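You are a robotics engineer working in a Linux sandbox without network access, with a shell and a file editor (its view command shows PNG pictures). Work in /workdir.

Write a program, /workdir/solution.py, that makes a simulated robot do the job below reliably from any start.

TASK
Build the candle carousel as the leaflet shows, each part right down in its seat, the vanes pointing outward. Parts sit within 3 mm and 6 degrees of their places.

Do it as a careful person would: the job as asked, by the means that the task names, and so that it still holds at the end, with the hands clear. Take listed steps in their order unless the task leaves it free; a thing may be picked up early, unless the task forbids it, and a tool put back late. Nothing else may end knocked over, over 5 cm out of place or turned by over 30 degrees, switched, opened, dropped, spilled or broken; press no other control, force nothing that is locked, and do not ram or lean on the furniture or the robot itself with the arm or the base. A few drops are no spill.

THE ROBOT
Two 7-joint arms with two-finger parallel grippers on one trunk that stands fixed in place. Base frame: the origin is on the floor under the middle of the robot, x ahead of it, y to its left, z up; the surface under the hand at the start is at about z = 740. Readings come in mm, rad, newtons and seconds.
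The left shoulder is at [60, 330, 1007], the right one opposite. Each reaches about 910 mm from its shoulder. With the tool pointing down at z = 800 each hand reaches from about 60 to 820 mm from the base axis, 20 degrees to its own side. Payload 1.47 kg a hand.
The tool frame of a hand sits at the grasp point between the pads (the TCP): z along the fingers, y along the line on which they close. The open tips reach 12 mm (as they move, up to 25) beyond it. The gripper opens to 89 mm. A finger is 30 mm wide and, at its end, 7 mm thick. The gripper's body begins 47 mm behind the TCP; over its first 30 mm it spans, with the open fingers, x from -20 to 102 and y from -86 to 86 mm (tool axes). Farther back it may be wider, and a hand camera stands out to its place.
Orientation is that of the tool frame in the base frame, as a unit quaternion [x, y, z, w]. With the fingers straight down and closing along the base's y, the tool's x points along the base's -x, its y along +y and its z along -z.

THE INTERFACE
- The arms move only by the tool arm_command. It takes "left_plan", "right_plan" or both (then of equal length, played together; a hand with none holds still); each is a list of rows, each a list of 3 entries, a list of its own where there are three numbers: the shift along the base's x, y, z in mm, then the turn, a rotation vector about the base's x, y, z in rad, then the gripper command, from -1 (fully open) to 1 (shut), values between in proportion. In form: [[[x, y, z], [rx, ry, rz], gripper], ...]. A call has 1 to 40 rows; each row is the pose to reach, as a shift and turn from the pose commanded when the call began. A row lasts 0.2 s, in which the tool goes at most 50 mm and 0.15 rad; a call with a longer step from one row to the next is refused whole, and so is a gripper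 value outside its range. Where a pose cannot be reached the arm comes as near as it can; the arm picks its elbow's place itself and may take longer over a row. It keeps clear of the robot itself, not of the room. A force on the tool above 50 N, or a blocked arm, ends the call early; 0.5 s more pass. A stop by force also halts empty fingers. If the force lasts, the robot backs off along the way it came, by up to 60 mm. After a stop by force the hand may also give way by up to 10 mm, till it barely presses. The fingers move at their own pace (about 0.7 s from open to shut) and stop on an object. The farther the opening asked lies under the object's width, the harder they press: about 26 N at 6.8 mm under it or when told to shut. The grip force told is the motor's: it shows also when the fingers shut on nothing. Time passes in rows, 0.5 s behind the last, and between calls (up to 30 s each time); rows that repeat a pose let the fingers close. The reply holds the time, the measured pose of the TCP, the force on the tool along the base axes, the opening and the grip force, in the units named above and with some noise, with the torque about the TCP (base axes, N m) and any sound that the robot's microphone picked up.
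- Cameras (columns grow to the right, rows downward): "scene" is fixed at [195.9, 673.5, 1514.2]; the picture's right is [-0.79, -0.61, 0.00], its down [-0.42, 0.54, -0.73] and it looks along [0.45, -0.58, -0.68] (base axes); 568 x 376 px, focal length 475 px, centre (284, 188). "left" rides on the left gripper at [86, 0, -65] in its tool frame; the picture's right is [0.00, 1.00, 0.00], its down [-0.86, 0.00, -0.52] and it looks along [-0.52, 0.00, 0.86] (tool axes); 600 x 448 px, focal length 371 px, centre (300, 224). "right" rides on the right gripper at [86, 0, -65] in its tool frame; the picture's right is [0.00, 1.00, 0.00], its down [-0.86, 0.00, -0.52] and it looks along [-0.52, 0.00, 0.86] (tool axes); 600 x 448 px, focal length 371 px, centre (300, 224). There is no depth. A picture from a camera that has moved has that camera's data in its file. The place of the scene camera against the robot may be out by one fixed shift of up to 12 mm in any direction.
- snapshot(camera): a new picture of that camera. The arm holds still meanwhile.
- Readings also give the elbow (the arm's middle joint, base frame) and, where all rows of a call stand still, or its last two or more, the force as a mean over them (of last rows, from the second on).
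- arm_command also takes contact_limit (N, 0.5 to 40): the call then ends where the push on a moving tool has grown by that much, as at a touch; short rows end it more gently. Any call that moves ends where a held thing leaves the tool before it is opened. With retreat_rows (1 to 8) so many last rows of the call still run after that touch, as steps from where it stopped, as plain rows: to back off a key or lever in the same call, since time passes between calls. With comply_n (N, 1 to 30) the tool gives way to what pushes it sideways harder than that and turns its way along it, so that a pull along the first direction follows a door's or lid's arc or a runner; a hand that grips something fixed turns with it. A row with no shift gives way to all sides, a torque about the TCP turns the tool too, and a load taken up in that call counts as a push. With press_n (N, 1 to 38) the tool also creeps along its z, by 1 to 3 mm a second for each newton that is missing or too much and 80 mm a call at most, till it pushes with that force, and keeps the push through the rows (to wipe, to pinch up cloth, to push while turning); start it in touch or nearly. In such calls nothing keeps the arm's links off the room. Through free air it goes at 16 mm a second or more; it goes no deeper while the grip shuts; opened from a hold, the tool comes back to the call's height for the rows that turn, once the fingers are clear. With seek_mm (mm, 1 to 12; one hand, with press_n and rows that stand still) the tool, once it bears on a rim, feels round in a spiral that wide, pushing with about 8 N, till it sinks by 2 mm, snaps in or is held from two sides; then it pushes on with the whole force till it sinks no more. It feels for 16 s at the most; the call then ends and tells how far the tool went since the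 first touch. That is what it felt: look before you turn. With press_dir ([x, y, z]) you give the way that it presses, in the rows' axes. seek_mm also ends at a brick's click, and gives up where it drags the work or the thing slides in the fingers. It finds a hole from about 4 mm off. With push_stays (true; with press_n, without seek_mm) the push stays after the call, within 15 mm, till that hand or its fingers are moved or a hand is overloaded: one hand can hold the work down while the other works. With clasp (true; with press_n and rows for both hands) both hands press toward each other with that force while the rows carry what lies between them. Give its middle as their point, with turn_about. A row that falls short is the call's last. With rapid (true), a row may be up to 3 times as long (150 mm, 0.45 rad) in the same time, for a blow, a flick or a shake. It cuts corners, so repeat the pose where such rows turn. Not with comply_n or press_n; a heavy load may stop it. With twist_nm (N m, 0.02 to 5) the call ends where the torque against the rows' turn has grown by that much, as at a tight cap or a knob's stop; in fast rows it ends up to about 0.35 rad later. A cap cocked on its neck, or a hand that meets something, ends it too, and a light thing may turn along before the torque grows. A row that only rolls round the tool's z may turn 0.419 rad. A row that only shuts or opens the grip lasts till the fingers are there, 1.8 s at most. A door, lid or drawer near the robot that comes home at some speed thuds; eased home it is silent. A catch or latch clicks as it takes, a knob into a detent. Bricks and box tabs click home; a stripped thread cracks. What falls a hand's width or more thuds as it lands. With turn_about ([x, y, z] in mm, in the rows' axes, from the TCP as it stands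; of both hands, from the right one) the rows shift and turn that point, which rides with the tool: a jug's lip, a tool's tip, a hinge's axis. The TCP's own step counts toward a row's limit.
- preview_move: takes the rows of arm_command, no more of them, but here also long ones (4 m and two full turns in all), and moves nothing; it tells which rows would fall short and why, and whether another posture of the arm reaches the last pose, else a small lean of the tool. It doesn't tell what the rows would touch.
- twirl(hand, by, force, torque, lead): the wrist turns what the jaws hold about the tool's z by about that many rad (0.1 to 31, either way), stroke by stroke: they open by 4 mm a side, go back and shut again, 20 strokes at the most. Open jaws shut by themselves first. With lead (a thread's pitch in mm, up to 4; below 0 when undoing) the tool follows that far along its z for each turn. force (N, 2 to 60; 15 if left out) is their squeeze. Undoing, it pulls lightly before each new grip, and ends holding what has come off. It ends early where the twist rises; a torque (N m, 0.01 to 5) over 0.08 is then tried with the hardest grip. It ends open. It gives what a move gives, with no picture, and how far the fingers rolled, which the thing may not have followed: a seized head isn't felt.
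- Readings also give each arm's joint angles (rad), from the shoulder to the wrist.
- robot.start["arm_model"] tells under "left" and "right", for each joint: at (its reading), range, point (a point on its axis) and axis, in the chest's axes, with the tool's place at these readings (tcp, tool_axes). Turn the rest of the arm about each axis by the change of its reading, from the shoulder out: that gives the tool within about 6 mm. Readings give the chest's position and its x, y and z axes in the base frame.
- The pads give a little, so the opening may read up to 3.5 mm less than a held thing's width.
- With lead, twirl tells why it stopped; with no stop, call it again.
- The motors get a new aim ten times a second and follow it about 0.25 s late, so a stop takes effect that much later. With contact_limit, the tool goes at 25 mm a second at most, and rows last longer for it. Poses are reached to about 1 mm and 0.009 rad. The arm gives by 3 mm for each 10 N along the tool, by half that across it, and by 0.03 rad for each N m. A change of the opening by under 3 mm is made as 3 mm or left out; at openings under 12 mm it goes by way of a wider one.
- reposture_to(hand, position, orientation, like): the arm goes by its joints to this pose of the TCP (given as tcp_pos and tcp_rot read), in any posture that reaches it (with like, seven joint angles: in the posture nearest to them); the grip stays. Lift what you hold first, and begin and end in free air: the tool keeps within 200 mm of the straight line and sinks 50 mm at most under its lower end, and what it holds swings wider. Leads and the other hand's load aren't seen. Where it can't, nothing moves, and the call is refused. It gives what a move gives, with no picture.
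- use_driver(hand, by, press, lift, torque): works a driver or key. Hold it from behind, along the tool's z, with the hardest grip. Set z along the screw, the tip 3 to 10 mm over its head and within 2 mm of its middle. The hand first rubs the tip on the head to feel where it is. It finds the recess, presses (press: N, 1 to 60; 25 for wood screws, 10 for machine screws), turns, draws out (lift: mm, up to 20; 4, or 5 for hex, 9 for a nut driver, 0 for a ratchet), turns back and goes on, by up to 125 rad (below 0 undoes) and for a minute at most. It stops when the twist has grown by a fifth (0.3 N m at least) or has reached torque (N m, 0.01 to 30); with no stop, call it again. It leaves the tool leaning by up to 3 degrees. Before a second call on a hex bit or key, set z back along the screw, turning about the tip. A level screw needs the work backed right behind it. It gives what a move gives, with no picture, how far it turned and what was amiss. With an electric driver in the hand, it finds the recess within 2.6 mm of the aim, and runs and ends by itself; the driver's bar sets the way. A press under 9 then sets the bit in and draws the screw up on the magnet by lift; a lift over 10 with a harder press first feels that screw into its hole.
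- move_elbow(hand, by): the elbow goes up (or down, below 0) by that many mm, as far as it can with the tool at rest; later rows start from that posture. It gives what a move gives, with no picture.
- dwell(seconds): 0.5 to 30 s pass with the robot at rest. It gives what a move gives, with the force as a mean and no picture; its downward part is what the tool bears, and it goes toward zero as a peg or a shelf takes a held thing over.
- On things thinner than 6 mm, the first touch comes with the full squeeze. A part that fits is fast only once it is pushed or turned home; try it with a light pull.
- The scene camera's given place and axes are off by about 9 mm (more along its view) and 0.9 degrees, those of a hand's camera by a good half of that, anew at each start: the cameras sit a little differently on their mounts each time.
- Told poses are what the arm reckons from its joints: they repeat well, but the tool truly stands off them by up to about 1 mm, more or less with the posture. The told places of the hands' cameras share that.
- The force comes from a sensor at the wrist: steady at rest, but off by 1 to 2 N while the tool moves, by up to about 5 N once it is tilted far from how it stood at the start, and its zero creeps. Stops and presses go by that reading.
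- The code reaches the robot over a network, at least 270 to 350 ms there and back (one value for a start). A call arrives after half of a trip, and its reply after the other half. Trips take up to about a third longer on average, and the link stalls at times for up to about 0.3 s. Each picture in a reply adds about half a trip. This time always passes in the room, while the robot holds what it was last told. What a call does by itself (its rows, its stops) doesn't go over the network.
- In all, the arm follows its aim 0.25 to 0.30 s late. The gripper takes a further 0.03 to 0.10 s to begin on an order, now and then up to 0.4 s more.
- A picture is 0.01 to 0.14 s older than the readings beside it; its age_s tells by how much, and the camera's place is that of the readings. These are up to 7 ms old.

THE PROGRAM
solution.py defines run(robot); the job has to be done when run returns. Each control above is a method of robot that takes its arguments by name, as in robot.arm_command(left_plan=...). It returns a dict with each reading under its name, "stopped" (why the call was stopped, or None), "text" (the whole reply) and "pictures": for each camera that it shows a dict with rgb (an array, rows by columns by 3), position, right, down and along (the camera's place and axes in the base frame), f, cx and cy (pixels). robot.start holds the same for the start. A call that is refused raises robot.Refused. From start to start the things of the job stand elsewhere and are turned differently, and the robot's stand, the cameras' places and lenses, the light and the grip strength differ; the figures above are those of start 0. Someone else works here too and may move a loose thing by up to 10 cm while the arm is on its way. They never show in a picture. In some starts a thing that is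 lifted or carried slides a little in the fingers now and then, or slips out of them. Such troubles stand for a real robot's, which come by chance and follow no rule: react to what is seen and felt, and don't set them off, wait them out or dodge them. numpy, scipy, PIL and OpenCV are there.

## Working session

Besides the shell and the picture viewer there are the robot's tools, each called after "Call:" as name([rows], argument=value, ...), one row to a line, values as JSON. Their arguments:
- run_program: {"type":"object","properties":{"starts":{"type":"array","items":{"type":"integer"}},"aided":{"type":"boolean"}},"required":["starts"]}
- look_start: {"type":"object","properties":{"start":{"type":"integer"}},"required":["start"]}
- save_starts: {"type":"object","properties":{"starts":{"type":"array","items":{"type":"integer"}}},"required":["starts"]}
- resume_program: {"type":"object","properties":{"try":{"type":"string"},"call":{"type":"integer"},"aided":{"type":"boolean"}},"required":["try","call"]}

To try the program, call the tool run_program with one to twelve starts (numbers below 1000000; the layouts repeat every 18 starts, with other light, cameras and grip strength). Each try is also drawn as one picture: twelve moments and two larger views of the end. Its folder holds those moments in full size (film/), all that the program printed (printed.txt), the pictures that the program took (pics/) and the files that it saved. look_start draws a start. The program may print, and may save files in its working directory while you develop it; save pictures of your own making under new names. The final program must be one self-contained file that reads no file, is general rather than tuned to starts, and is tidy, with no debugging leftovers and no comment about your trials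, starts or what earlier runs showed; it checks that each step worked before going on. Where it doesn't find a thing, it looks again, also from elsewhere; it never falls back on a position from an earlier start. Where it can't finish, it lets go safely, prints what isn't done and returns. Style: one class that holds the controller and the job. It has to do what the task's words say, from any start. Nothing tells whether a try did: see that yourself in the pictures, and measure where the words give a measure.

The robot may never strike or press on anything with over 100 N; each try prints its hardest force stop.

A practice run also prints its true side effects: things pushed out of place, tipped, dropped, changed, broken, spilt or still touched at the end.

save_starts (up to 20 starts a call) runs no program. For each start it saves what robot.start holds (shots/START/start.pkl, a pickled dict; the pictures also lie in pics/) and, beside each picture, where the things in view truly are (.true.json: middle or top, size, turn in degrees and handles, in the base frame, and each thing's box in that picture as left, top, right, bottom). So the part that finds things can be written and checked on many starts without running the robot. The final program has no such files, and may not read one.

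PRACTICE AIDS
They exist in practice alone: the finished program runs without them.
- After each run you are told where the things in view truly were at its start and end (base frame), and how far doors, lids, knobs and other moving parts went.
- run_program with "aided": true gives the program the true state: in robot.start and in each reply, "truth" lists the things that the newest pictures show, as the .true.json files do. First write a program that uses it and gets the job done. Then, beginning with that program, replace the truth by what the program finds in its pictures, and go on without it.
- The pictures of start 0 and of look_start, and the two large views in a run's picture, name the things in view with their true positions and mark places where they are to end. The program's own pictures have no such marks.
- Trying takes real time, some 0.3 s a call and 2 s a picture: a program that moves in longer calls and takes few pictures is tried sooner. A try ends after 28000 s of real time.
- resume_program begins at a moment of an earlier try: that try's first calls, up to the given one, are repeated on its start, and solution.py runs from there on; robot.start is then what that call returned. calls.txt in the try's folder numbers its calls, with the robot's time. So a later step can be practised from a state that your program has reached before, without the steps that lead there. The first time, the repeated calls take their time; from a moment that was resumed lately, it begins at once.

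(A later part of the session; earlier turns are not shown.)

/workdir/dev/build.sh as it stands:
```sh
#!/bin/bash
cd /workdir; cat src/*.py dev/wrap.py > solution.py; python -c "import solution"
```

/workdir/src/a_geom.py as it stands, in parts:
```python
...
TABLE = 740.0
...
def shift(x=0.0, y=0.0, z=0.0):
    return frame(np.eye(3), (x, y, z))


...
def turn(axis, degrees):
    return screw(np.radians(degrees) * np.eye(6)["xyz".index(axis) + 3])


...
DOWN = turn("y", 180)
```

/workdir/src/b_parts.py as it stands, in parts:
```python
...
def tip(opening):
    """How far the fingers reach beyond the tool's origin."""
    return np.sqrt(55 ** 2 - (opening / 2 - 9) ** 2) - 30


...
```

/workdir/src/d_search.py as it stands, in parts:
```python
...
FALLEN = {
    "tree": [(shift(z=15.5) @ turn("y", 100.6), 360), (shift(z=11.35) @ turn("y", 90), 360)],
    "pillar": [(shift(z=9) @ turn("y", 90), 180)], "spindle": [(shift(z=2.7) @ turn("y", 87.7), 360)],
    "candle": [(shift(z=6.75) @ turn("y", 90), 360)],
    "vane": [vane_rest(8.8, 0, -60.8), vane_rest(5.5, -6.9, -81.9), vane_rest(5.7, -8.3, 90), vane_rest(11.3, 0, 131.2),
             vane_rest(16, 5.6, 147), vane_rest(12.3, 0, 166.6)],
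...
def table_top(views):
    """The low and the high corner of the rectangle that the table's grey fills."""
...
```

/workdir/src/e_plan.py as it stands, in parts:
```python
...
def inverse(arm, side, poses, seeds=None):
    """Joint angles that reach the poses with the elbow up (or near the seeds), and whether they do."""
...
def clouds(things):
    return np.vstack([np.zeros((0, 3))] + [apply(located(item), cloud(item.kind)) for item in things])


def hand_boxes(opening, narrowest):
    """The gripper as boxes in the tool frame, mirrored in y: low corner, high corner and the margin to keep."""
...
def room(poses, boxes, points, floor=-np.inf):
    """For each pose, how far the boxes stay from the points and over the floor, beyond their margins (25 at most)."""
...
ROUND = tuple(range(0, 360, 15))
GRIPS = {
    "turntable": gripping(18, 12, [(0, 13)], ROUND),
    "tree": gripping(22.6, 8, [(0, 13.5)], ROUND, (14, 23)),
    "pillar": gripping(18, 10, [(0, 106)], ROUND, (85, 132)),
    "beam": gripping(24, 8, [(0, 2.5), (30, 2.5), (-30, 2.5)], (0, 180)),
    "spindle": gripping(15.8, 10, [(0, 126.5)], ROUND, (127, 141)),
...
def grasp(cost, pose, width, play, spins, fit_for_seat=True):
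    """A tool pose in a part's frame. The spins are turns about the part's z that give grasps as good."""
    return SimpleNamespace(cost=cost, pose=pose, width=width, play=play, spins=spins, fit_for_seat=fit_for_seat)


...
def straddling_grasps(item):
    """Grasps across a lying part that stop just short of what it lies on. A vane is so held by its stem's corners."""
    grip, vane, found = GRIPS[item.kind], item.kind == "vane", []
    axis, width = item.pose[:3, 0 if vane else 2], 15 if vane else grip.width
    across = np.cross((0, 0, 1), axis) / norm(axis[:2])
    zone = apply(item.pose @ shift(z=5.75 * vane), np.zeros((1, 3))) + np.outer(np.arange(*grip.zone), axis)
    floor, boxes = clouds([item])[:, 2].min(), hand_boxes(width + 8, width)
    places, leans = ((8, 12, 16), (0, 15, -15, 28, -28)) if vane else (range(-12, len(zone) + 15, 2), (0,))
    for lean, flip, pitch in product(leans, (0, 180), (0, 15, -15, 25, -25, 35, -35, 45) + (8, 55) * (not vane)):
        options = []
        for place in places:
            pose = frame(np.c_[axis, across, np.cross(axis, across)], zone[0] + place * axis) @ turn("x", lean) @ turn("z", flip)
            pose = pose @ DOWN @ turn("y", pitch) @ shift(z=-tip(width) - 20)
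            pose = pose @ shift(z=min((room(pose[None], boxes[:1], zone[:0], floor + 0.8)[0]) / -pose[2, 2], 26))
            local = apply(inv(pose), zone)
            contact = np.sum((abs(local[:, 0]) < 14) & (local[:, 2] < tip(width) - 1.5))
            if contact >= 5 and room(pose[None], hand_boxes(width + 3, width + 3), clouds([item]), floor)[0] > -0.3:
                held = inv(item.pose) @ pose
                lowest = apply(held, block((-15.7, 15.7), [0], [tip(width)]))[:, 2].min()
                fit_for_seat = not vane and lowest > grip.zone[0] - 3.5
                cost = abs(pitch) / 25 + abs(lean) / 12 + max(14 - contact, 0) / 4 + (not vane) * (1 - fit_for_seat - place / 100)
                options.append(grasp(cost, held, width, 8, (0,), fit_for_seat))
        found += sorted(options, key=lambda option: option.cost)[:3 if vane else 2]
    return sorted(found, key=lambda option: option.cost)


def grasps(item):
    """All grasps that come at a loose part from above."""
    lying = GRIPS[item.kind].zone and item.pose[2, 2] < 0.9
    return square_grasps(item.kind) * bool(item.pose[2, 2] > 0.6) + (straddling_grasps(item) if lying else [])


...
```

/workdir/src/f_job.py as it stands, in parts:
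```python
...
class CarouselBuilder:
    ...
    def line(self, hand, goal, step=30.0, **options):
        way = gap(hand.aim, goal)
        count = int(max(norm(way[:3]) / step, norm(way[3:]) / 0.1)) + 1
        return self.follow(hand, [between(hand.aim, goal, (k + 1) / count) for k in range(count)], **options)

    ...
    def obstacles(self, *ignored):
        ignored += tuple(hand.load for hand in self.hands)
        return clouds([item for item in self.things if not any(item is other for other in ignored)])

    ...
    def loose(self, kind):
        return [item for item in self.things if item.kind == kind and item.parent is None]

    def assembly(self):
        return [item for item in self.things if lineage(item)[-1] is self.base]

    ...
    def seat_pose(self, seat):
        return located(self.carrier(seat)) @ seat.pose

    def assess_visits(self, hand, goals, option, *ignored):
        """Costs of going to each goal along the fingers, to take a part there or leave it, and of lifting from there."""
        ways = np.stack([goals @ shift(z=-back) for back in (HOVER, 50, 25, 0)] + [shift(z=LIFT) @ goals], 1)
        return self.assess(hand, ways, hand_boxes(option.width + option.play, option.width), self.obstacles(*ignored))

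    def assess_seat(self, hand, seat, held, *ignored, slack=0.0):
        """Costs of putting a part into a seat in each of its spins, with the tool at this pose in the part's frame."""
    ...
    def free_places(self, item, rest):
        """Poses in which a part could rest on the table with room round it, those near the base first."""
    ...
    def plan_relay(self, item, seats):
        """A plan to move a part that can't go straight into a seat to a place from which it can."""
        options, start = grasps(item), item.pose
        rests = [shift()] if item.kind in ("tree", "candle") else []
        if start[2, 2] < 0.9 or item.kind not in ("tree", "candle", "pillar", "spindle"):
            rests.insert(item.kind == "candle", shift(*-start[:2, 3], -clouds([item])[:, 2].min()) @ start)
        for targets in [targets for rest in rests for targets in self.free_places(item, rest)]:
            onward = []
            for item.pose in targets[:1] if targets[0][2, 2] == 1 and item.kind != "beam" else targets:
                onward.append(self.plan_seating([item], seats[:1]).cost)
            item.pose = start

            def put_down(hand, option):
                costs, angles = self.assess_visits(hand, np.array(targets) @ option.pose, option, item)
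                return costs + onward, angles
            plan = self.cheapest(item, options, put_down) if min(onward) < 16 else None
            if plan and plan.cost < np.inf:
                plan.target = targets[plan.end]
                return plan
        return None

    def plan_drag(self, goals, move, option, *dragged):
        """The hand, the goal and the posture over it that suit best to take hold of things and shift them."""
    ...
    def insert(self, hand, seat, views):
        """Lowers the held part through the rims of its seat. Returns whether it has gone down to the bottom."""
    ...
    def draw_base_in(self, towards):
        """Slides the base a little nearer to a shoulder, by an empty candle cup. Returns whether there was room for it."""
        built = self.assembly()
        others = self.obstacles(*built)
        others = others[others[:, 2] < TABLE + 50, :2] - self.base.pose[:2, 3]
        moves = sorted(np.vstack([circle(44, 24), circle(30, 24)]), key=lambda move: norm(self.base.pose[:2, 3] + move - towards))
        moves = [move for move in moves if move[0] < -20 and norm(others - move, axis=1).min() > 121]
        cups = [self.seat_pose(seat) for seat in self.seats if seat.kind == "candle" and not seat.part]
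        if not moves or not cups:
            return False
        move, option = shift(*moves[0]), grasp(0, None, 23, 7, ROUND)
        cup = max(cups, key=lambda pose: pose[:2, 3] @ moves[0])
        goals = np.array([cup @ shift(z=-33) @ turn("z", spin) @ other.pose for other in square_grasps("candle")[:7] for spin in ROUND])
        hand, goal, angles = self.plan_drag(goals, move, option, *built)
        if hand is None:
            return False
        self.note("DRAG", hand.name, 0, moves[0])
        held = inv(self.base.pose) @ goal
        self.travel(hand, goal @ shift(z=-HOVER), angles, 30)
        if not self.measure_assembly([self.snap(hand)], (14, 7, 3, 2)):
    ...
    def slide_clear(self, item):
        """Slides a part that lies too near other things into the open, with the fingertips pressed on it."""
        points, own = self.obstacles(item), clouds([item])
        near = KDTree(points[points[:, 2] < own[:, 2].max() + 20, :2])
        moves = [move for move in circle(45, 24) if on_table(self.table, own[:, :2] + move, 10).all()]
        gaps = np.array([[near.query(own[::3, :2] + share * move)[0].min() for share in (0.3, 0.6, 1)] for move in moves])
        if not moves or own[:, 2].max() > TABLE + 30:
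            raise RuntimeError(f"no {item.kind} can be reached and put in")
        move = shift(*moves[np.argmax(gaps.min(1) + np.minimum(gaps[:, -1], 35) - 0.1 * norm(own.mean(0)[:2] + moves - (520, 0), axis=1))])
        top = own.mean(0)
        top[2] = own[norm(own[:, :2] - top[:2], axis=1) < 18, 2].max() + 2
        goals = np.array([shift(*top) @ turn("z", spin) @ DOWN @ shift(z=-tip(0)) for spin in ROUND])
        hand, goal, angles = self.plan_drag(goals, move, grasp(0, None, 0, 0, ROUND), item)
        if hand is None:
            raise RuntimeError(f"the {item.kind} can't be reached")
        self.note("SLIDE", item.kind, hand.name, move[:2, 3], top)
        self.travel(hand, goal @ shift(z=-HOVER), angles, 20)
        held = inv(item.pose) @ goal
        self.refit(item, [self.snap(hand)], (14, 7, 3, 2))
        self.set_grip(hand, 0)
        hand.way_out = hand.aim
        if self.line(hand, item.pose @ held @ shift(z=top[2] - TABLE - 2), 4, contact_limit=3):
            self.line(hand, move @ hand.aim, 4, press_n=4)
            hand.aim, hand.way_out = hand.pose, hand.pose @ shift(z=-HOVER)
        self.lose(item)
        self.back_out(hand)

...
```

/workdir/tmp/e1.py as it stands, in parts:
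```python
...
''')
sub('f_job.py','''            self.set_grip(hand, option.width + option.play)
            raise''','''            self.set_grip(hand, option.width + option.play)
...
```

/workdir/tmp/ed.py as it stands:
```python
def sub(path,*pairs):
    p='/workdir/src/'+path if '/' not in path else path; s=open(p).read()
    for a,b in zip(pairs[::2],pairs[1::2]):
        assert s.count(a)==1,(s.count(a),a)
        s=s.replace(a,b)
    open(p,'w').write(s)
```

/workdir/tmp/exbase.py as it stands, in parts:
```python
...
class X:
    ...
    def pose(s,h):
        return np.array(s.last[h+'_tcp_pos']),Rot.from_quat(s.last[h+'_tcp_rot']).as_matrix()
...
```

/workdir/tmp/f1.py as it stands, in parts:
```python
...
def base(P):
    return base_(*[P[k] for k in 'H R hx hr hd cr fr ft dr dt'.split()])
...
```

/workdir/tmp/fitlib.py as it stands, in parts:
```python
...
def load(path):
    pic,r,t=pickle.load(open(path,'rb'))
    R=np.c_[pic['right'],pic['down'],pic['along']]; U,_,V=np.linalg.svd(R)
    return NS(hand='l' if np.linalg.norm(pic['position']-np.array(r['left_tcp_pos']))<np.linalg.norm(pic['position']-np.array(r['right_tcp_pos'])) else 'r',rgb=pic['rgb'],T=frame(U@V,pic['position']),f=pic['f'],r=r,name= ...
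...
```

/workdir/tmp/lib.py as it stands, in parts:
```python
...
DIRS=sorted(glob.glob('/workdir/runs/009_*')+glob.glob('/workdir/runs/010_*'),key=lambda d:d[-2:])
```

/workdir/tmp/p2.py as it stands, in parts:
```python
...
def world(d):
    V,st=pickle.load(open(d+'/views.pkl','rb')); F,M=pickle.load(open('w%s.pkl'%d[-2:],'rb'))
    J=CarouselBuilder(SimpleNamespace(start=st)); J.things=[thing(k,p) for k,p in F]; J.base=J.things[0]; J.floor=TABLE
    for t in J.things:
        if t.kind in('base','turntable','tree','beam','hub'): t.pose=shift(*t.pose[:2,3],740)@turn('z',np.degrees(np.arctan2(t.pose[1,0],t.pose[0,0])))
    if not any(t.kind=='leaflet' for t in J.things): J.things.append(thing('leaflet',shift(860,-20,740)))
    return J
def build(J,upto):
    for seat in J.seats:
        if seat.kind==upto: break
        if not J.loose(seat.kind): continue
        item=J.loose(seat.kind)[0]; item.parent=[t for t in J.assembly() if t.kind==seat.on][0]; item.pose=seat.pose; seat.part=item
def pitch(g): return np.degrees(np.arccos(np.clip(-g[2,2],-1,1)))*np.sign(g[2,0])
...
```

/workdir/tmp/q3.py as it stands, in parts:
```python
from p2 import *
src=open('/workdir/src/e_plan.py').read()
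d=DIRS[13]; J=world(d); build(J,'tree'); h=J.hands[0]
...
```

```bash
cd /workdir && cat tmp/p6.py tmp/p4.py tmp/lib.py tmp/ed.py tmp/dg.py; ls tmp | head -80
```

```text
from p2 import *
d=DIRS[2]; J=world(d); J.table=table_top([v for v in load(d)[0] if v.tag=='survey']); build(J,'tree'); it=J.loose('tree')[0]
rest=FALLEN['tree'][0][0]
T=J.free_places(it,rest)[0]; print(T[0][:3,3]); it.pose=T[0]; G=[g for g in grasps(it) if g.pose[2,2]<0.1]; h=J.hands[0]; S=[s for s in J.seats if s.kind=='tree']
U=J.free_places(it,shift())[0]
for g in G:
    low=apply(g.pose,block((-15.7,15.7),[0],[tip(22.6)]))[:,2].min()
    print(round(pitch(it.pose@g.pose)),round(pitch(g.pose)),'low %.1f'%low,'pick',J.assess_visits(h,np.array(T)@g.pose,g,it)[0],'seat',np.array([J.assess_seat(h,s,g.pose,it)[0].min() for s in S]),'stand %.1f'%J.assess_visits(h,np.array(U)@g.pose,g,it)[0].min())
"""planner on fallen parts: python p4.py kind idx.."""
from p2 import *
kind=sys.argv[1]
for a in sys.argv[2:]:
  for trial in range(2):
    d=DIRS[int(a)]; J=world(d); J.table=table_top([v for v in load(d)[0] if v.tag=='survey']); build(J,kind); rng=np.random.default_rng(int(a)*7+trial); out=[]; t0=time.time()
    L=J.loose(kind); it=L[rng.integers(len(L))]; seats=[s for s in J.seats if s.kind==kind]
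    for o in L:
        if o is not it: s=seats.pop(rng.integers(len(seats))); s.part=o; o.parent=J.carrier(s); o.pose=s.pose
    P=J.obstacles(it); home=centre(it)[:2]
    for _ in range(200):
        rest=FALLEN[kind][0][0]; rest=shift(*-apply(rest,middle(kind)[None])[0,:2],TABLE)@rest
        it.pose=shift(*home+rng.normal(0,50,2))@turn('z',rng.uniform(0,360))@rest
        if KDTree(P[P[:,2]<790,:2]).query(clouds([it])[:,:2])[0].min()>2 and on_table(J.table,clouds([it])).all(): break
    start=centre(it)[:2].round()
    def carry(plan,put):
        item=plan.item
        if hasattr(plan,'target'): out.append('RELAY-%s%.0f%s:%.0f'%(plan.hand.name[0],pitch(item.pose@plan.held),plan.target[:2,3].round(),plan.cost)); item.pose=plan.target; return
        out.append(f"{item.kind[:2]}-{plan.hand.name[0]}{pitch(item.pose@plan.held):.0f}/{pitch(plan.held):.0f}:{plan.cost:.0f}")
        item.parent=J.carrier(plan.seat); item.pose=plan.seat.pose; plan.seat.part=item
    class Drag(Exception): pass
    def note(*w):
        if w[0]=='DRAG': out.append('DRAG'); J.base.pose=shift(*w[3])@J.base.pose; J.drawn_in=True; raise Drag()
        if w[0]=='SLIDE': out.append('SLIDE'); it.pose=shift(*w[3])@it.pose; raise Drag()
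    J.carry_out=carry; J.note=note
    for _ in range(4):
        if it.parent: break
        try: J.put_in(kind)
        except Drag: pass
        except RuntimeError as e: out.append('FAIL'); break
    print(kind,int(d[-2:])%18,start,'%.0fs'%(time.time()-t0),*out,flush=True)
import pickle,glob,numpy as np,cv2,sys,time
from PIL import Image
np.set_printoptions(precision=2,suppress=True,linewidth=200)
for f in sorted(glob.glob('/workdir/src/*.py')): exec(compile(open(f).read(),f,'exec'))
from sv import mont
KIND={'base':'base','turntable':'turntable','tree':'tree','pillar':'pillar','beam':'beam','spindle':'spindle','candle':'candle','hub':'hub','vane':'vane'}
def truth_things(lists):
    th={}
    for L in lists:
        for t in L or []: th[(t['name'],tuple(t['centre']))]=t
    out=[]
    for t in th.values():
        k=t['name'].split()[-1]; c=t['centre']
        if k=='vane':
            if c[2]>755: T=shift(*c)@turn('z',t['yaw'])@turn('y',4)@shift(-46.5,0,-2.5)
            else: T=shift(*c)@turn('z',t['yaw'])@turn('y',8)@turn('x',-35)@shift(-46.5,0,-2.5)
        else: T=shift(c[0],c[1],t['foot_top_z'][0])@turn('z',t['yaw'])
        out.append(thing(k,T))
    return out
MOUNT0=shift(86.3,0,-64.5)@turn('y',-31.13)@turn('z',90)
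def load(d):
    V,st=pickle.load(open(d+'/views.pkl','rb'))
    hands={h:thing('hand',np.eye(4),None,[]) for h in SIDE}
    for h,H in hands.items():
        H.name=h; H.camera=thing('camera',MOUNT0.copy(),H,[])
        c=np.vstack([x[2]['rgb'][::4,::4].reshape(-1,3) for x in V if x[0]==h and x[1]=='survey']).astype(float)
        H.white=np.median(c[(c.min(1)>70)&(np.ptp(c,axis=1)<0.17*c.max(1))],0)
    out=[]
    for h,tag,pic,r,t in V:
        R=Rotation.from_matrix(np.c_[pic['right'],pic['down'],pic['along']]).as_matrix()
        v=SimpleNamespace(hand=hands[h],tag=tag,rgb=pic['rgb'],tool=frame(R@MOUNT0[:3,:3].T,r[h+'_tcp_pos']),opening=r[h+'_opening'],pic=pic,r=r)
        v.image=cv2.GaussianBlur(pic['rgb'].astype(np.float32),(0,0),0.6)*(140/v.hand.white).astype(np.float32)
        v.layers={}; v.fingers=thing('fingers',np.eye(4),v.hand,fingers(v.opening))
        out.append(v)
    return out,hands,truth_things([x[4] for x in V]+[st.get('truth')]),st
DIRS=sorted(glob.glob('/workdir/runs/009_*')+glob.glob('/workdir/runs/010_*'),key=lambda d:d[-2:])
def sub(path,*pairs):
    p='/workdir/src/'+path if '/' not in path else path; s=open(p).read()
    for a,b in zip(pairs[::2],pairs[1::2]):
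        assert s.count(a)==1,(s.count(a),a)
        s=s.replace(a,b)
    open(p,'w').write(s)
import sys,glob,re
for d in sorted(sum((glob.glob('/workdir/runs/'+a+'*') for a in sys.argv[1:]),[])):
    try: L=open(d+'/log.txt').read().split('\n')
    except OSError: continue
    out=[]; mins={}; tries=0
    for l in L:
        w=l.split()
        if len(w)<4: 
            continue
        tag=w[3]; at=w[1]
        def low(k,v):
            if v<mins.get(k,(9,))[0]: mins[k]=(v,at,w[4] if k!='assembly' else '')
        if tag=='try':
            tries=tries+1 if w[5]!='(0' or w[6]!='0)' else 1
        if tag in('DOWN','AGAIN') and tries>1: out.append(f'{at}:{w[4]}x{tries}'); tries=0
        if tag in('AGAIN','TROUBLE','BASE','RELAY','DRAG','astray','DROP','TEST','SLIDE') or 'Traceback' in l: out.append(at+':'+' '.join(w[3:])[:75 if tag!='astray' else 50])
        if tag=='missing' and w[4]!='{}': out.append(' '.join(w[3:]))
        if tag=='SEARCH' and w[4]!='{}': out.append(at+':'+' '.join(w[3:6]))
        if tag=='PLAN' and (float(w[6])>9.5 or abs(int(w[8]))>36): out.append(f'{at}:PLAN {w[4]} {w[6]} p{w[8]}')
        if tag=='refit' and int(w[6])>15: low('refit',float(w[5]))
        if tag=='assembly': low('assembly',float(w[4]))
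        if tag=='load': low('load',float(w[5]))
        if tag=='SEATED' and int(w[6])>40: low('seated',float(w[5]))
    print(d[14:],'|',*[f'{k} {v[0]} {v[1]} {v[2]};' for k,v in mins.items()]); print('    '+' | '.join(out)[:int(1500)])
P12.pkl
P17.pkl
P17b.pkl
P17c.pkl
P17d.pkl
Pall.pkl
Pv.pkl
a.png
b.png
c1.py
c2.py
c3.py
c4.py
c5.py
cl.py
col0.pkl
col1.pkl
dg.py
e1.py
e2.py
ed.py
exbase.py
f1.py
f2.py
f3.py
f4.py
f5.py
f6.py
f7.py
f8.py
fitlib.py
h1.py
h2.py
h3.py
kin0.py
lay.py
lib.py
m0.png
m1.png
m2.png
m3.png
m4.png
m5.png
mont.py
o1.png
o1.txt
o2.png
o2.txt
o3.png
oa.png
ob.png
oc.png
od.png
ov.py
ov2.py
p1.py
p1a.txt
p1b.txt
p2.py
p3.py
p4.py
p5.py
p6.py
q1.py
q2.py
q3.py
r2.sh
s1.py
s2.py
s3.py
s4.py
s5.py
s6.py
s7.py
show.py
sl.py
slides.py
src_015
src_017
sv.py
```

```bash
cd /workdir/tmp && cat p2.py | head -40; OMP_NUM_THREADS=1 timeout 550 python p6.py
```

```text
from lib import *
def world(d):
    V,st=pickle.load(open(d+'/views.pkl','rb')); F,M=pickle.load(open('w%s.pkl'%d[-2:],'rb'))
    J=CarouselBuilder(SimpleNamespace(start=st)); J.things=[thing(k,p) for k,p in F]; J.base=J.things[0]; J.floor=TABLE
    for t in J.things:
        if t.kind in('base','turntable','tree','beam','hub'): t.pose=shift(*t.pose[:2,3],740)@turn('z',np.degrees(np.arctan2(t.pose[1,0],t.pose[0,0])))
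    if not any(t.kind=='leaflet' for t in J.things): J.things.append(thing('leaflet',shift(860,-20,740)))
    return J
def build(J,upto):
    for seat in J.seats:
        if seat.kind==upto: break
        if not J.loose(seat.kind): continue
        item=J.loose(seat.kind)[0]; item.parent=[t for t in J.assembly() if t.kind==seat.on][0]; item.pose=seat.pose; seat.part=item
def pitch(g): return np.degrees(np.arccos(np.clip(-g[2,2],-1,1)))*np.sign(g[2,0])
if __name__=='__main__':
  for d in [DIRS[int(a)] for a in sys.argv[2:]]:
    J=world(d); kind=sys.argv[1]; build(J,kind)
    print(int(d[-2:])%18,J.base.pose[:2,3].round())
    print('grasps',[(round(pitch(g)),int(g[1,1]<0),round(g[0,3])) for c,g in grasps(kind)])
    for item in J.loose(kind):
        for h in J.hands[1:]: print('pick',centre(item).round(),h.name,*['%.0f'%J.assess_picks(h,item,g)[0].min() for c,g in grasps(kind)])
    for seat in J.seats:
        if seat.kind==kind:
            for h in J.hands: print('seat',J.seat_pose(seat)[:3,3].round(),J.seat_pose(seat)[:2,0].round(1),h.name,*['%.0f'%J.assess_places(h,seat,g)[0].min() for c,g in grasps(kind)])
[672.72 -60.   755.5 ]
11 -90 low 12.3 pick [ inf  inf  inf 0.45 1.23  inf  inf  inf] seat [inf inf inf] stand inf
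-11 90 low 12.3 pick [ inf  inf  inf 1.99 1.22  inf  inf  inf] seat [inf inf inf] stand inf
19 -82 low 11.9 pick [ inf  inf 1.45 0.1  0.21  inf  inf  inf] seat [inf inf inf] stand inf
11 -90 low 14.3 pick [ inf  inf  inf 0.24 1.01  inf  inf  inf] seat [inf inf inf] stand inf
-11 90 low 14.3 pick [ inf  inf  inf 1.77 1.01  inf  inf  inf] seat [inf inf inf] stand inf
19 -82 low 14.0 pick [ inf  inf 1.33 0.1  0.21  inf  inf  inf] seat [inf inf inf] stand inf
26 -75 low 3.8 pick [ inf  inf 0.51 0.18 0.34  inf  inf  inf] seat [inf inf inf] stand inf
-26 75 low 3.8 pick [ inf  inf 0.5  1.3  2.25  inf  inf  inf] seat [inf inf inf] stand inf
26 -75 low 1.7 pick [ inf  inf 0.6  0.18 0.34  inf  inf  inf] seat [inf inf inf] stand inf
-26 75 low 1.7 pick [ inf  inf 0.59 1.31 1.8   inf  inf  inf] seat [inf inf inf] stand inf
36 -65 low -1.4 pick [ inf  inf 0.61 2.03 0.85  inf  inf  inf] seat [inf inf inf] stand inf
-36 65 low -1.4 pick [ inf  inf 0.61  inf  inf  inf  inf  inf] seat [inf inf inf] stand inf
36 -65 low -3.6 pick [ inf  inf 0.61 1.99 0.81  inf  inf  inf] seat [inf inf inf] stand inf
-36 65 low -3.6 pick [ inf  inf 0.61  inf  inf  inf  inf  inf] seat [inf inf inf] stand inf
46 -55 low -1.3 pick [ inf  inf 0.82 2.55 2.58  inf  inf  inf] seat [inf inf inf] stand inf
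46 -55 low -3.6 pick [ inf  inf 0.82 2.57 2.56  inf  inf  inf] seat [inf inf inf] stand inf
56 -45 low -2.4 pick [ inf  inf 3.76 5.16 4.52  inf  inf  inf] seat [inf inf inf] stand inf
56 -45 low -4.9 pick [ inf  inf 2.68 5.14 4.14  inf  inf  inf] seat [inf inf inf] stand inf
```

```bash
cd /workdir/tmp && cat > p7.py <<'EOF'
from p2 import *
for idx in map(int,sys.argv[1:]):
    d=DIRS[idx]; J=world(d); J.table=table_top([v for v in load(d)[0] if v.tag=='survey']); build(J,'tree'); it=J.loose('tree')[0]
    rest=FALLEN['tree'][0][0]
    T=J.free_places(it,rest)[0]; it.pose=T[0]; G=[g for g in grasps(it) if g.pose[2,2]<0.1 and g.fit_for_seat and -85<pitch(g.pose)<0]
    S=[s for s in J.seats if s.kind=='tree']
    g=G[-1]
    print(int(d[-2:])%18,J.base.pose[:2,3].round(),round(pitch(g.pose)),g.pose[:3,3])
    for h in J.hands:
        out=[]
        for s in S:
            goals=np.array([J.seat_pose(s)@turn('z',spin)@g.pose for spin in ROUND])
            bx=hand_boxes(28.6,22.6)
            r1=room(goals,bx,clouds(J.assembly()),TABLE); r2=room(goals,bx,J.obstacles(it),TABLE)
            ang,ok=inverse(h.arm,h.side,goals)
            out.append('asm %d(%.1f) all %d ik %d both %d cost %.1f'%((r1>0).sum(),r1.max(),(r2>0).sum(),ok.sum(),(ok&(r2>0)).sum(),J.assess_seat(h,s,g.pose,it)[0].min()))
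        print('   ',h.name,*out,sep=' | ')
EOF
OMP_NUM_THREADS=1 timeout 550 python p7.py 0 1 2 3 4 5
```

```text
0 [667. -84.] -82 [-21.18   0.    32.98]
    | left | asm 0(-54.9) all 0 ik 10 both 0 cost inf | asm 0(-54.9) all 0 ik 9 both 0 cost inf | asm 0(-54.9) all 0 ik 10 both 0 cost inf
    | right | asm 0(-54.9) all 0 ik 13 both 0 cost inf | asm 0(-54.9) all 0 ik 11 both 0 cost inf | asm 0(-54.9) all 0 ik 11 both 0 cost inf
1 [599. -71.] -82 [-21.18   0.    32.98]
    | left | asm 0(-54.9) all 0 ik 12 both 0 cost inf | asm 0(-54.9) all 0 ik 10 both 0 cost inf | asm 0(-54.9) all 0 ik 11 both 0 cost inf
    | right | asm 0(-54.9) all 0 ik 14 both 0 cost inf | asm 0(-54.9) all 0 ik 14 both 0 cost inf | asm 0(-54.9) all 0 ik 13 both 0 cost inf
2 [479.  16.] -82 [-21.18   0.    32.98]
    | left | asm 0(-54.9) all 0 ik 16 both 0 cost inf | asm 0(-54.9) all 0 ik 14 both 0 cost inf | asm 0(-54.9) all 0 ik 16 both 0 cost inf
    | right | asm 0(-54.9) all 0 ik 16 both 0 cost inf | asm 0(-54.9) all 0 ik 15 both 0 cost inf | asm 0(-54.9) all 0 ik 14 both 0 cost inf
3 [614. -33.] -82 [-21.18   0.    32.98]
    | left | asm 0(-54.9) all 0 ik 12 both 0 cost inf | asm 0(-54.9) all 0 ik 11 both 0 cost inf | asm 0(-54.9) all 0 ik 12 both 0 cost inf
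    | right | asm 0(-54.9) all 0 ik 13 both 0 cost inf | asm 0(-54.9) all 0 ik 12 both 0 cost inf | asm 0(-54.9) all 0 ik 12 both 0 cost inf
4 [566.  64.] -82 [-21.18   0.    32.98]
    | left | asm 0(-54.9) all 0 ik 15 both 0 cost inf | asm 0(-54.9) all 0 ik 13 both 0 cost inf | asm 0(-54.9) all 0 ik 14 both 0 cost inf
    | right | asm 0(-54.9) all 0 ik 12 both 0 cost inf | asm 0(-54.9) all 0 ik 12 both 0 cost inf | asm 0(-54.9) all 0 ik 12 both 0 cost inf
5 [555.   5.] -82 [-21.18   0.    32.98]
    | left | asm 0(-54.9) all 0 ik 14 both 0 cost inf | asm 0(-54.9) all 0 ik 12 both 0 cost inf | asm 0(-54.9) all 0 ik 14 both 0 cost inf
    | right | asm 0(-54.9) all 0 ik 13 both 0 cost inf | asm 0(-54.9) all 0 ik 13 both 0 cost inf | asm 0(-54.9) all 0 ik 13 both 0 cost inf
```

```bash
cd /workdir/tmp && python - <<'EOF'
from ed import sub
sub('e_plan.py',"+ (8, 55) * (not vane)","+ (-6, -9, -12, 55) * (not vane)")
EOF
sed -i 's/-85<pitch(g.pose)<0/0<pitch(g.pose)<88/; s/^    g=G\[-1\]/    print([(round(pitch(g.pose)),g.pose[2,3].round()) for g in G]); g=min(G,key=lambda g:(round(pitch(g.pose)),-g.pose[2,3]))/' p7.py; OMP_NUM_THREADS=1 timeout 550 python p7.py 0 1 2 3 4 5
```

```text
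[(84, np.float64(30.0)), (81, np.float64(31.0)), (84, np.float64(32.0))]
0 [667. -84.] 81 [-20.99   0.    31.32]
    | left | asm 5(1.2) all 3 ik 10 both 3 cost 3.7 | asm 8(1.2) all 1 ik 9 both 0 cost inf | asm 8(1.2) all 0 ik 10 both 0 cost inf
    | right | asm 5(1.2) all 3 ik 13 both 3 cost 4.2 | asm 8(1.2) all 1 ik 12 both 0 cost inf | asm 8(1.2) all 0 ik 11 both 0 cost inf
[(84, np.float64(30.0)), (81, np.float64(31.0)), (84, np.float64(32.0))]
1 [599. -71.] 81 [-20.99   0.    31.32]
    | left | asm 5(1.2) all 3 ik 12 both 3 cost 4.1 | asm 8(1.2) all 0 ik 10 both 0 cost inf | asm 8(1.2) all 0 ik 10 both 0 cost inf
    | right | asm 5(1.2) all 3 ik 14 both 3 cost 5.1 | asm 8(1.2) all 0 ik 14 both 0 cost inf | asm 8(1.2) all 0 ik 12 both 0 cost inf
[(84, np.float64(30.0)), (81, np.float64(31.0)), (84, np.float64(32.0))]
2 [479.  16.] 81 [-20.99   0.    31.32]
    | left | asm 5(1.2) all 5 ik 16 both 5 cost inf | asm 8(1.2) all 1 ik 15 both 0 cost inf | asm 8(1.2) all 1 ik 16 both 1 cost inf
    | right | asm 5(1.2) all 5 ik 16 both 5 cost inf | asm 8(1.2) all 1 ik 15 both 0 cost inf | asm 8(1.2) all 1 ik 14 both 0 cost inf
[(84, np.float64(30.0)), (81, np.float64(31.0)), (84, np.float64(32.0))]
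3 [614. -33.] 81 [-20.99   0.    31.32]
    | left | asm 5(1.2) all 5 ik 12 both 5 cost 4.2 | asm 8(1.2) all 0 ik 11 both 0 cost inf | asm 8(1.2) all 3 ik 11 both 3 cost 4.5
    | right | asm 5(1.2) all 5 ik 13 both 5 cost 4.9 | asm 8(1.2) all 0 ik 12 both 0 cost inf | asm 8(1.2) all 3 ik 12 both 0 cost inf
[(84, np.float64(30.0)), (81, np.float64(31.0)), (84, np.float64(32.0))]
4 [566.  64.] 81 [-20.99   0.    31.32]
    | left | asm 5(1.2) all 5 ik 15 both 5 cost 4.8 | asm 8(1.2) all 0 ik 13 both 0 cost inf | asm 8(1.2) all 1 ik 14 both 1 cost inf
    | right | asm 5(1.2) all 5 ik 12 both 5 cost 4.2 | asm 8(1.2) all 0 ik 11 both 0 cost inf | asm 8(1.2) all 1 ik 12 both 0 cost inf
[(84, np.float64(30.0)), (81, np.float64(31.0)), (84, np.float64(32.0))]
5 [555.   5.] 81 [-20.99   0.    31.32]
    | left | asm 5(1.2) all 5 ik 14 both 5 cost 4.1 | asm 8(1.2) all 4 ik 12 both 0 cost inf | asm 8(1.2) all 4 ik 14 both 2 cost 4.2
    | right | asm 5(1.2) all 5 ik 13 both 5 cost 4.7 | asm 8(1.2) all 4 ik 13 both 0 cost inf | asm 8(1.2) all 4 ik 13 both 0 cost inf
```

```bash
cd /workdir/tmp && python - <<'EOF'
from ed import sub
sub('e_plan.py',"+ (-6, -9, -12, 55) * (not vane)","+ (-8, 55) * (not vane)",
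"cost = abs(pitch) / 25 + abs(lean) / 12 + max(14 - contact, 0) / 4 + (not vane) * (1 - fit_for_seat - place / 100)",
"cost = abs(pitch) / 25 + abs(lean) / 12 + max(14 - contact, 0) / 4 + (not vane) * (1 - fit_for_seat - place / 100)")
sub('f_job.py','''        rests = [shift()] if item.kind in ("tree", "candle") else []
        if start[2, 2] < 0.9 or item.kind not in ("tree", "candle", "pillar", "spindle"):
            rests.insert(item.kind == "candle", shift(*-start[:2, 3], -clouds([item])[:, 2].min()) @ start)
        for targets in [targets for rest in rests for targets in self.free_places(item, rest)]:
            onward = []
            for item.pose in targets[:1] if targets[0][2, 2] == 1 and item.kind != "beam" else targets:
''','''        places = self.free_places(item, shift()) if item.kind == "candle" else []
        if item.kind == "tree":
            # A tree stands safely on an empty candle cup, with its peg inside.
            places = [[cup @ shift(z=2) @ turn("z", yaw) for yaw in ROUND] for cup in self.empty_cups()]
        if start[2, 2] < 0.9 or item.kind not in ("tree", "candle", "pillar", "spindle"):
            places += self.free_places(item, shift(*-start[:2, 3], -clouds([item])[:, 2].min()) @ start)
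        for targets in places:
            onward = []
            for item.pose in targets[:1] if targets[0][2, 2] > 0.999 and GRIPS[item.kind].spins == ROUND else targets:
''',
'''        cups = [self.seat_pose(seat) for seat in self.seats if seat.kind == "candle" and not seat.part]
        if not moves or not cups:
''','''        if not moves or not self.empty_cups():
''',
"cup = max(cups, key=","cup = max(self.empty_cups(), key=",
'''    def assess_visits(self''','''    def empty_cups(self):
        return [self.seat_pose(seat) for seat in self.seats if seat.kind == "candle" and not seat.part]

    def assess_visits(self''')
EOF
(OMP_NUM_THREADS=1 timeout 550 python p4.py tree 0 2 4 6 8 > o1.txt 2>&1 &  OMP_NUM_THREADS=1 timeout 550 python p4.py tree 1 3 5 7 9 > o2.txt 2>&1; wait); cat o1.txt o2.txt
```

```text
tree 0 [775. 178.] 45s RELAY-l-14[ 480. -175.]:10 tr-r-19/82:7
tree 0 [744. 229.] 214s SLIDE SLIDE RELAY-l3[ 465. -160.]:13 tr-r-19/82:6
tree 2 [409. 156.] 19s RELAY-l-19[415.  73.]:12 tr-l-0/-0:4
tree 2 [401. 210.] 19s RELAY-l-19[415.  73.]:12 tr-l-0/-0:4
tree 4 [449. 529.] 18s RELAY-l-19[503. 122.]:14 tr-l-0/-0:4
tree 1 [638. 268.] 92s FAIL
tree 1 [583. 295.] 263s SLIDE SLIDE SLIDE RELAY-l-19[539. -11.]:10
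tree 3 [431. 358.] 18s RELAY-l-19[546.  18.]:11 tr-l-0/-0:4
tree 3 [804. 315.] 73s FAIL
tree 5 [593. 534.] 1s tr-l-19/82:6
tree 5 [419. 219.] 2s tr-l-19/82:6
tree 7 [552. 478.] 13s RELAY-l-36[666. 113.]:17 tr-l-0/-0:4
tree 7 [759. 159.] 1s tr-l-19/82:10
tree 9 [397. 230.] 19s RELAY-l-19[398.  60.]:12 tr-l-0/-0:4
tree 9 [408. 266.] 19s RELAY-l-19[398.  60.]:11 tr-l-0/-0:4
```

```bash
cd /workdir/tmp && python - <<'EOF'
from ed import sub
sub('f_job.py','''        goals = np.array([shift(*top) @ turn("z", spin) @ DOWN @ shift(z=-tip(0)) for spin in ROUND])
        hand, goal, angles = self.plan_drag(goals, move, grasp(0, None, 0, 0, ROUND), item)
        if hand is None:
            raise RuntimeError(f"the {item.kind} can't be reached")
''','''        for pitch in (0, 20, -20, 40):
            fingertips = DOWN @ turn("y", pitch) @ shift(13 * np.sign(pitch), 0, -tip(0))
            goals = np.array([shift(*top) @ turn("z", spin) @ fingertips for spin in ROUND])
            hand, goal, angles = self.plan_drag(goals, move, grasp(0, None, 0, 0, ROUND), item)
            if hand:
                break
        else:
            raise RuntimeError(f"the {item.kind} can't be reached")
''',
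'''        if self.line(hand, item.pose @ held @ shift(z=top[2] - TABLE - 2), 4, contact_limit=3):
            self.line(hand, move @ hand.aim, 4, press_n=4)
''','''        self.line(hand, item.pose @ held @ shift(z=-8), 8, contact_limit=3)
        if self.line(hand, shift(z=TABLE + 2 - top[2]) @ item.pose @ held, 4, contact_limit=3):
            self.line(hand, move @ hand.aim, 4, press_n=4, press_dir=[0, 0, -1])
''')
EOF
(OMP_NUM_THREADS=1 timeout 570 python p4.py tree 1 > o1.txt 2>&1 &  OMP_NUM_THREADS=1 timeout 570 python p4.py tree 3 > o2.txt 2>&1; wait); cat o1.txt o2.txt
```

```text
tree 1 [638. 268.] 96s SLIDE tr-l-19/82:6
tree 1 [583. 295.] 273s SLIDE SLIDE SLIDE RELAY-l-19[539. -11.]:10
tree 3 [431. 358.] 20s RELAY-l-19[546.  18.]:11 tr-l-0/-0:4
tree 3 [804. 315.] 75s SLIDE tr-l-19/82:7
```

```bash
cd /workdir && sed -i 's/^DROP = .*/DROP = dict.fromkeys(PARTS, 0.35)/' dev/wrap.py && sh dev/build.sh && python -c "import solution"
```

```text
(no output)
```

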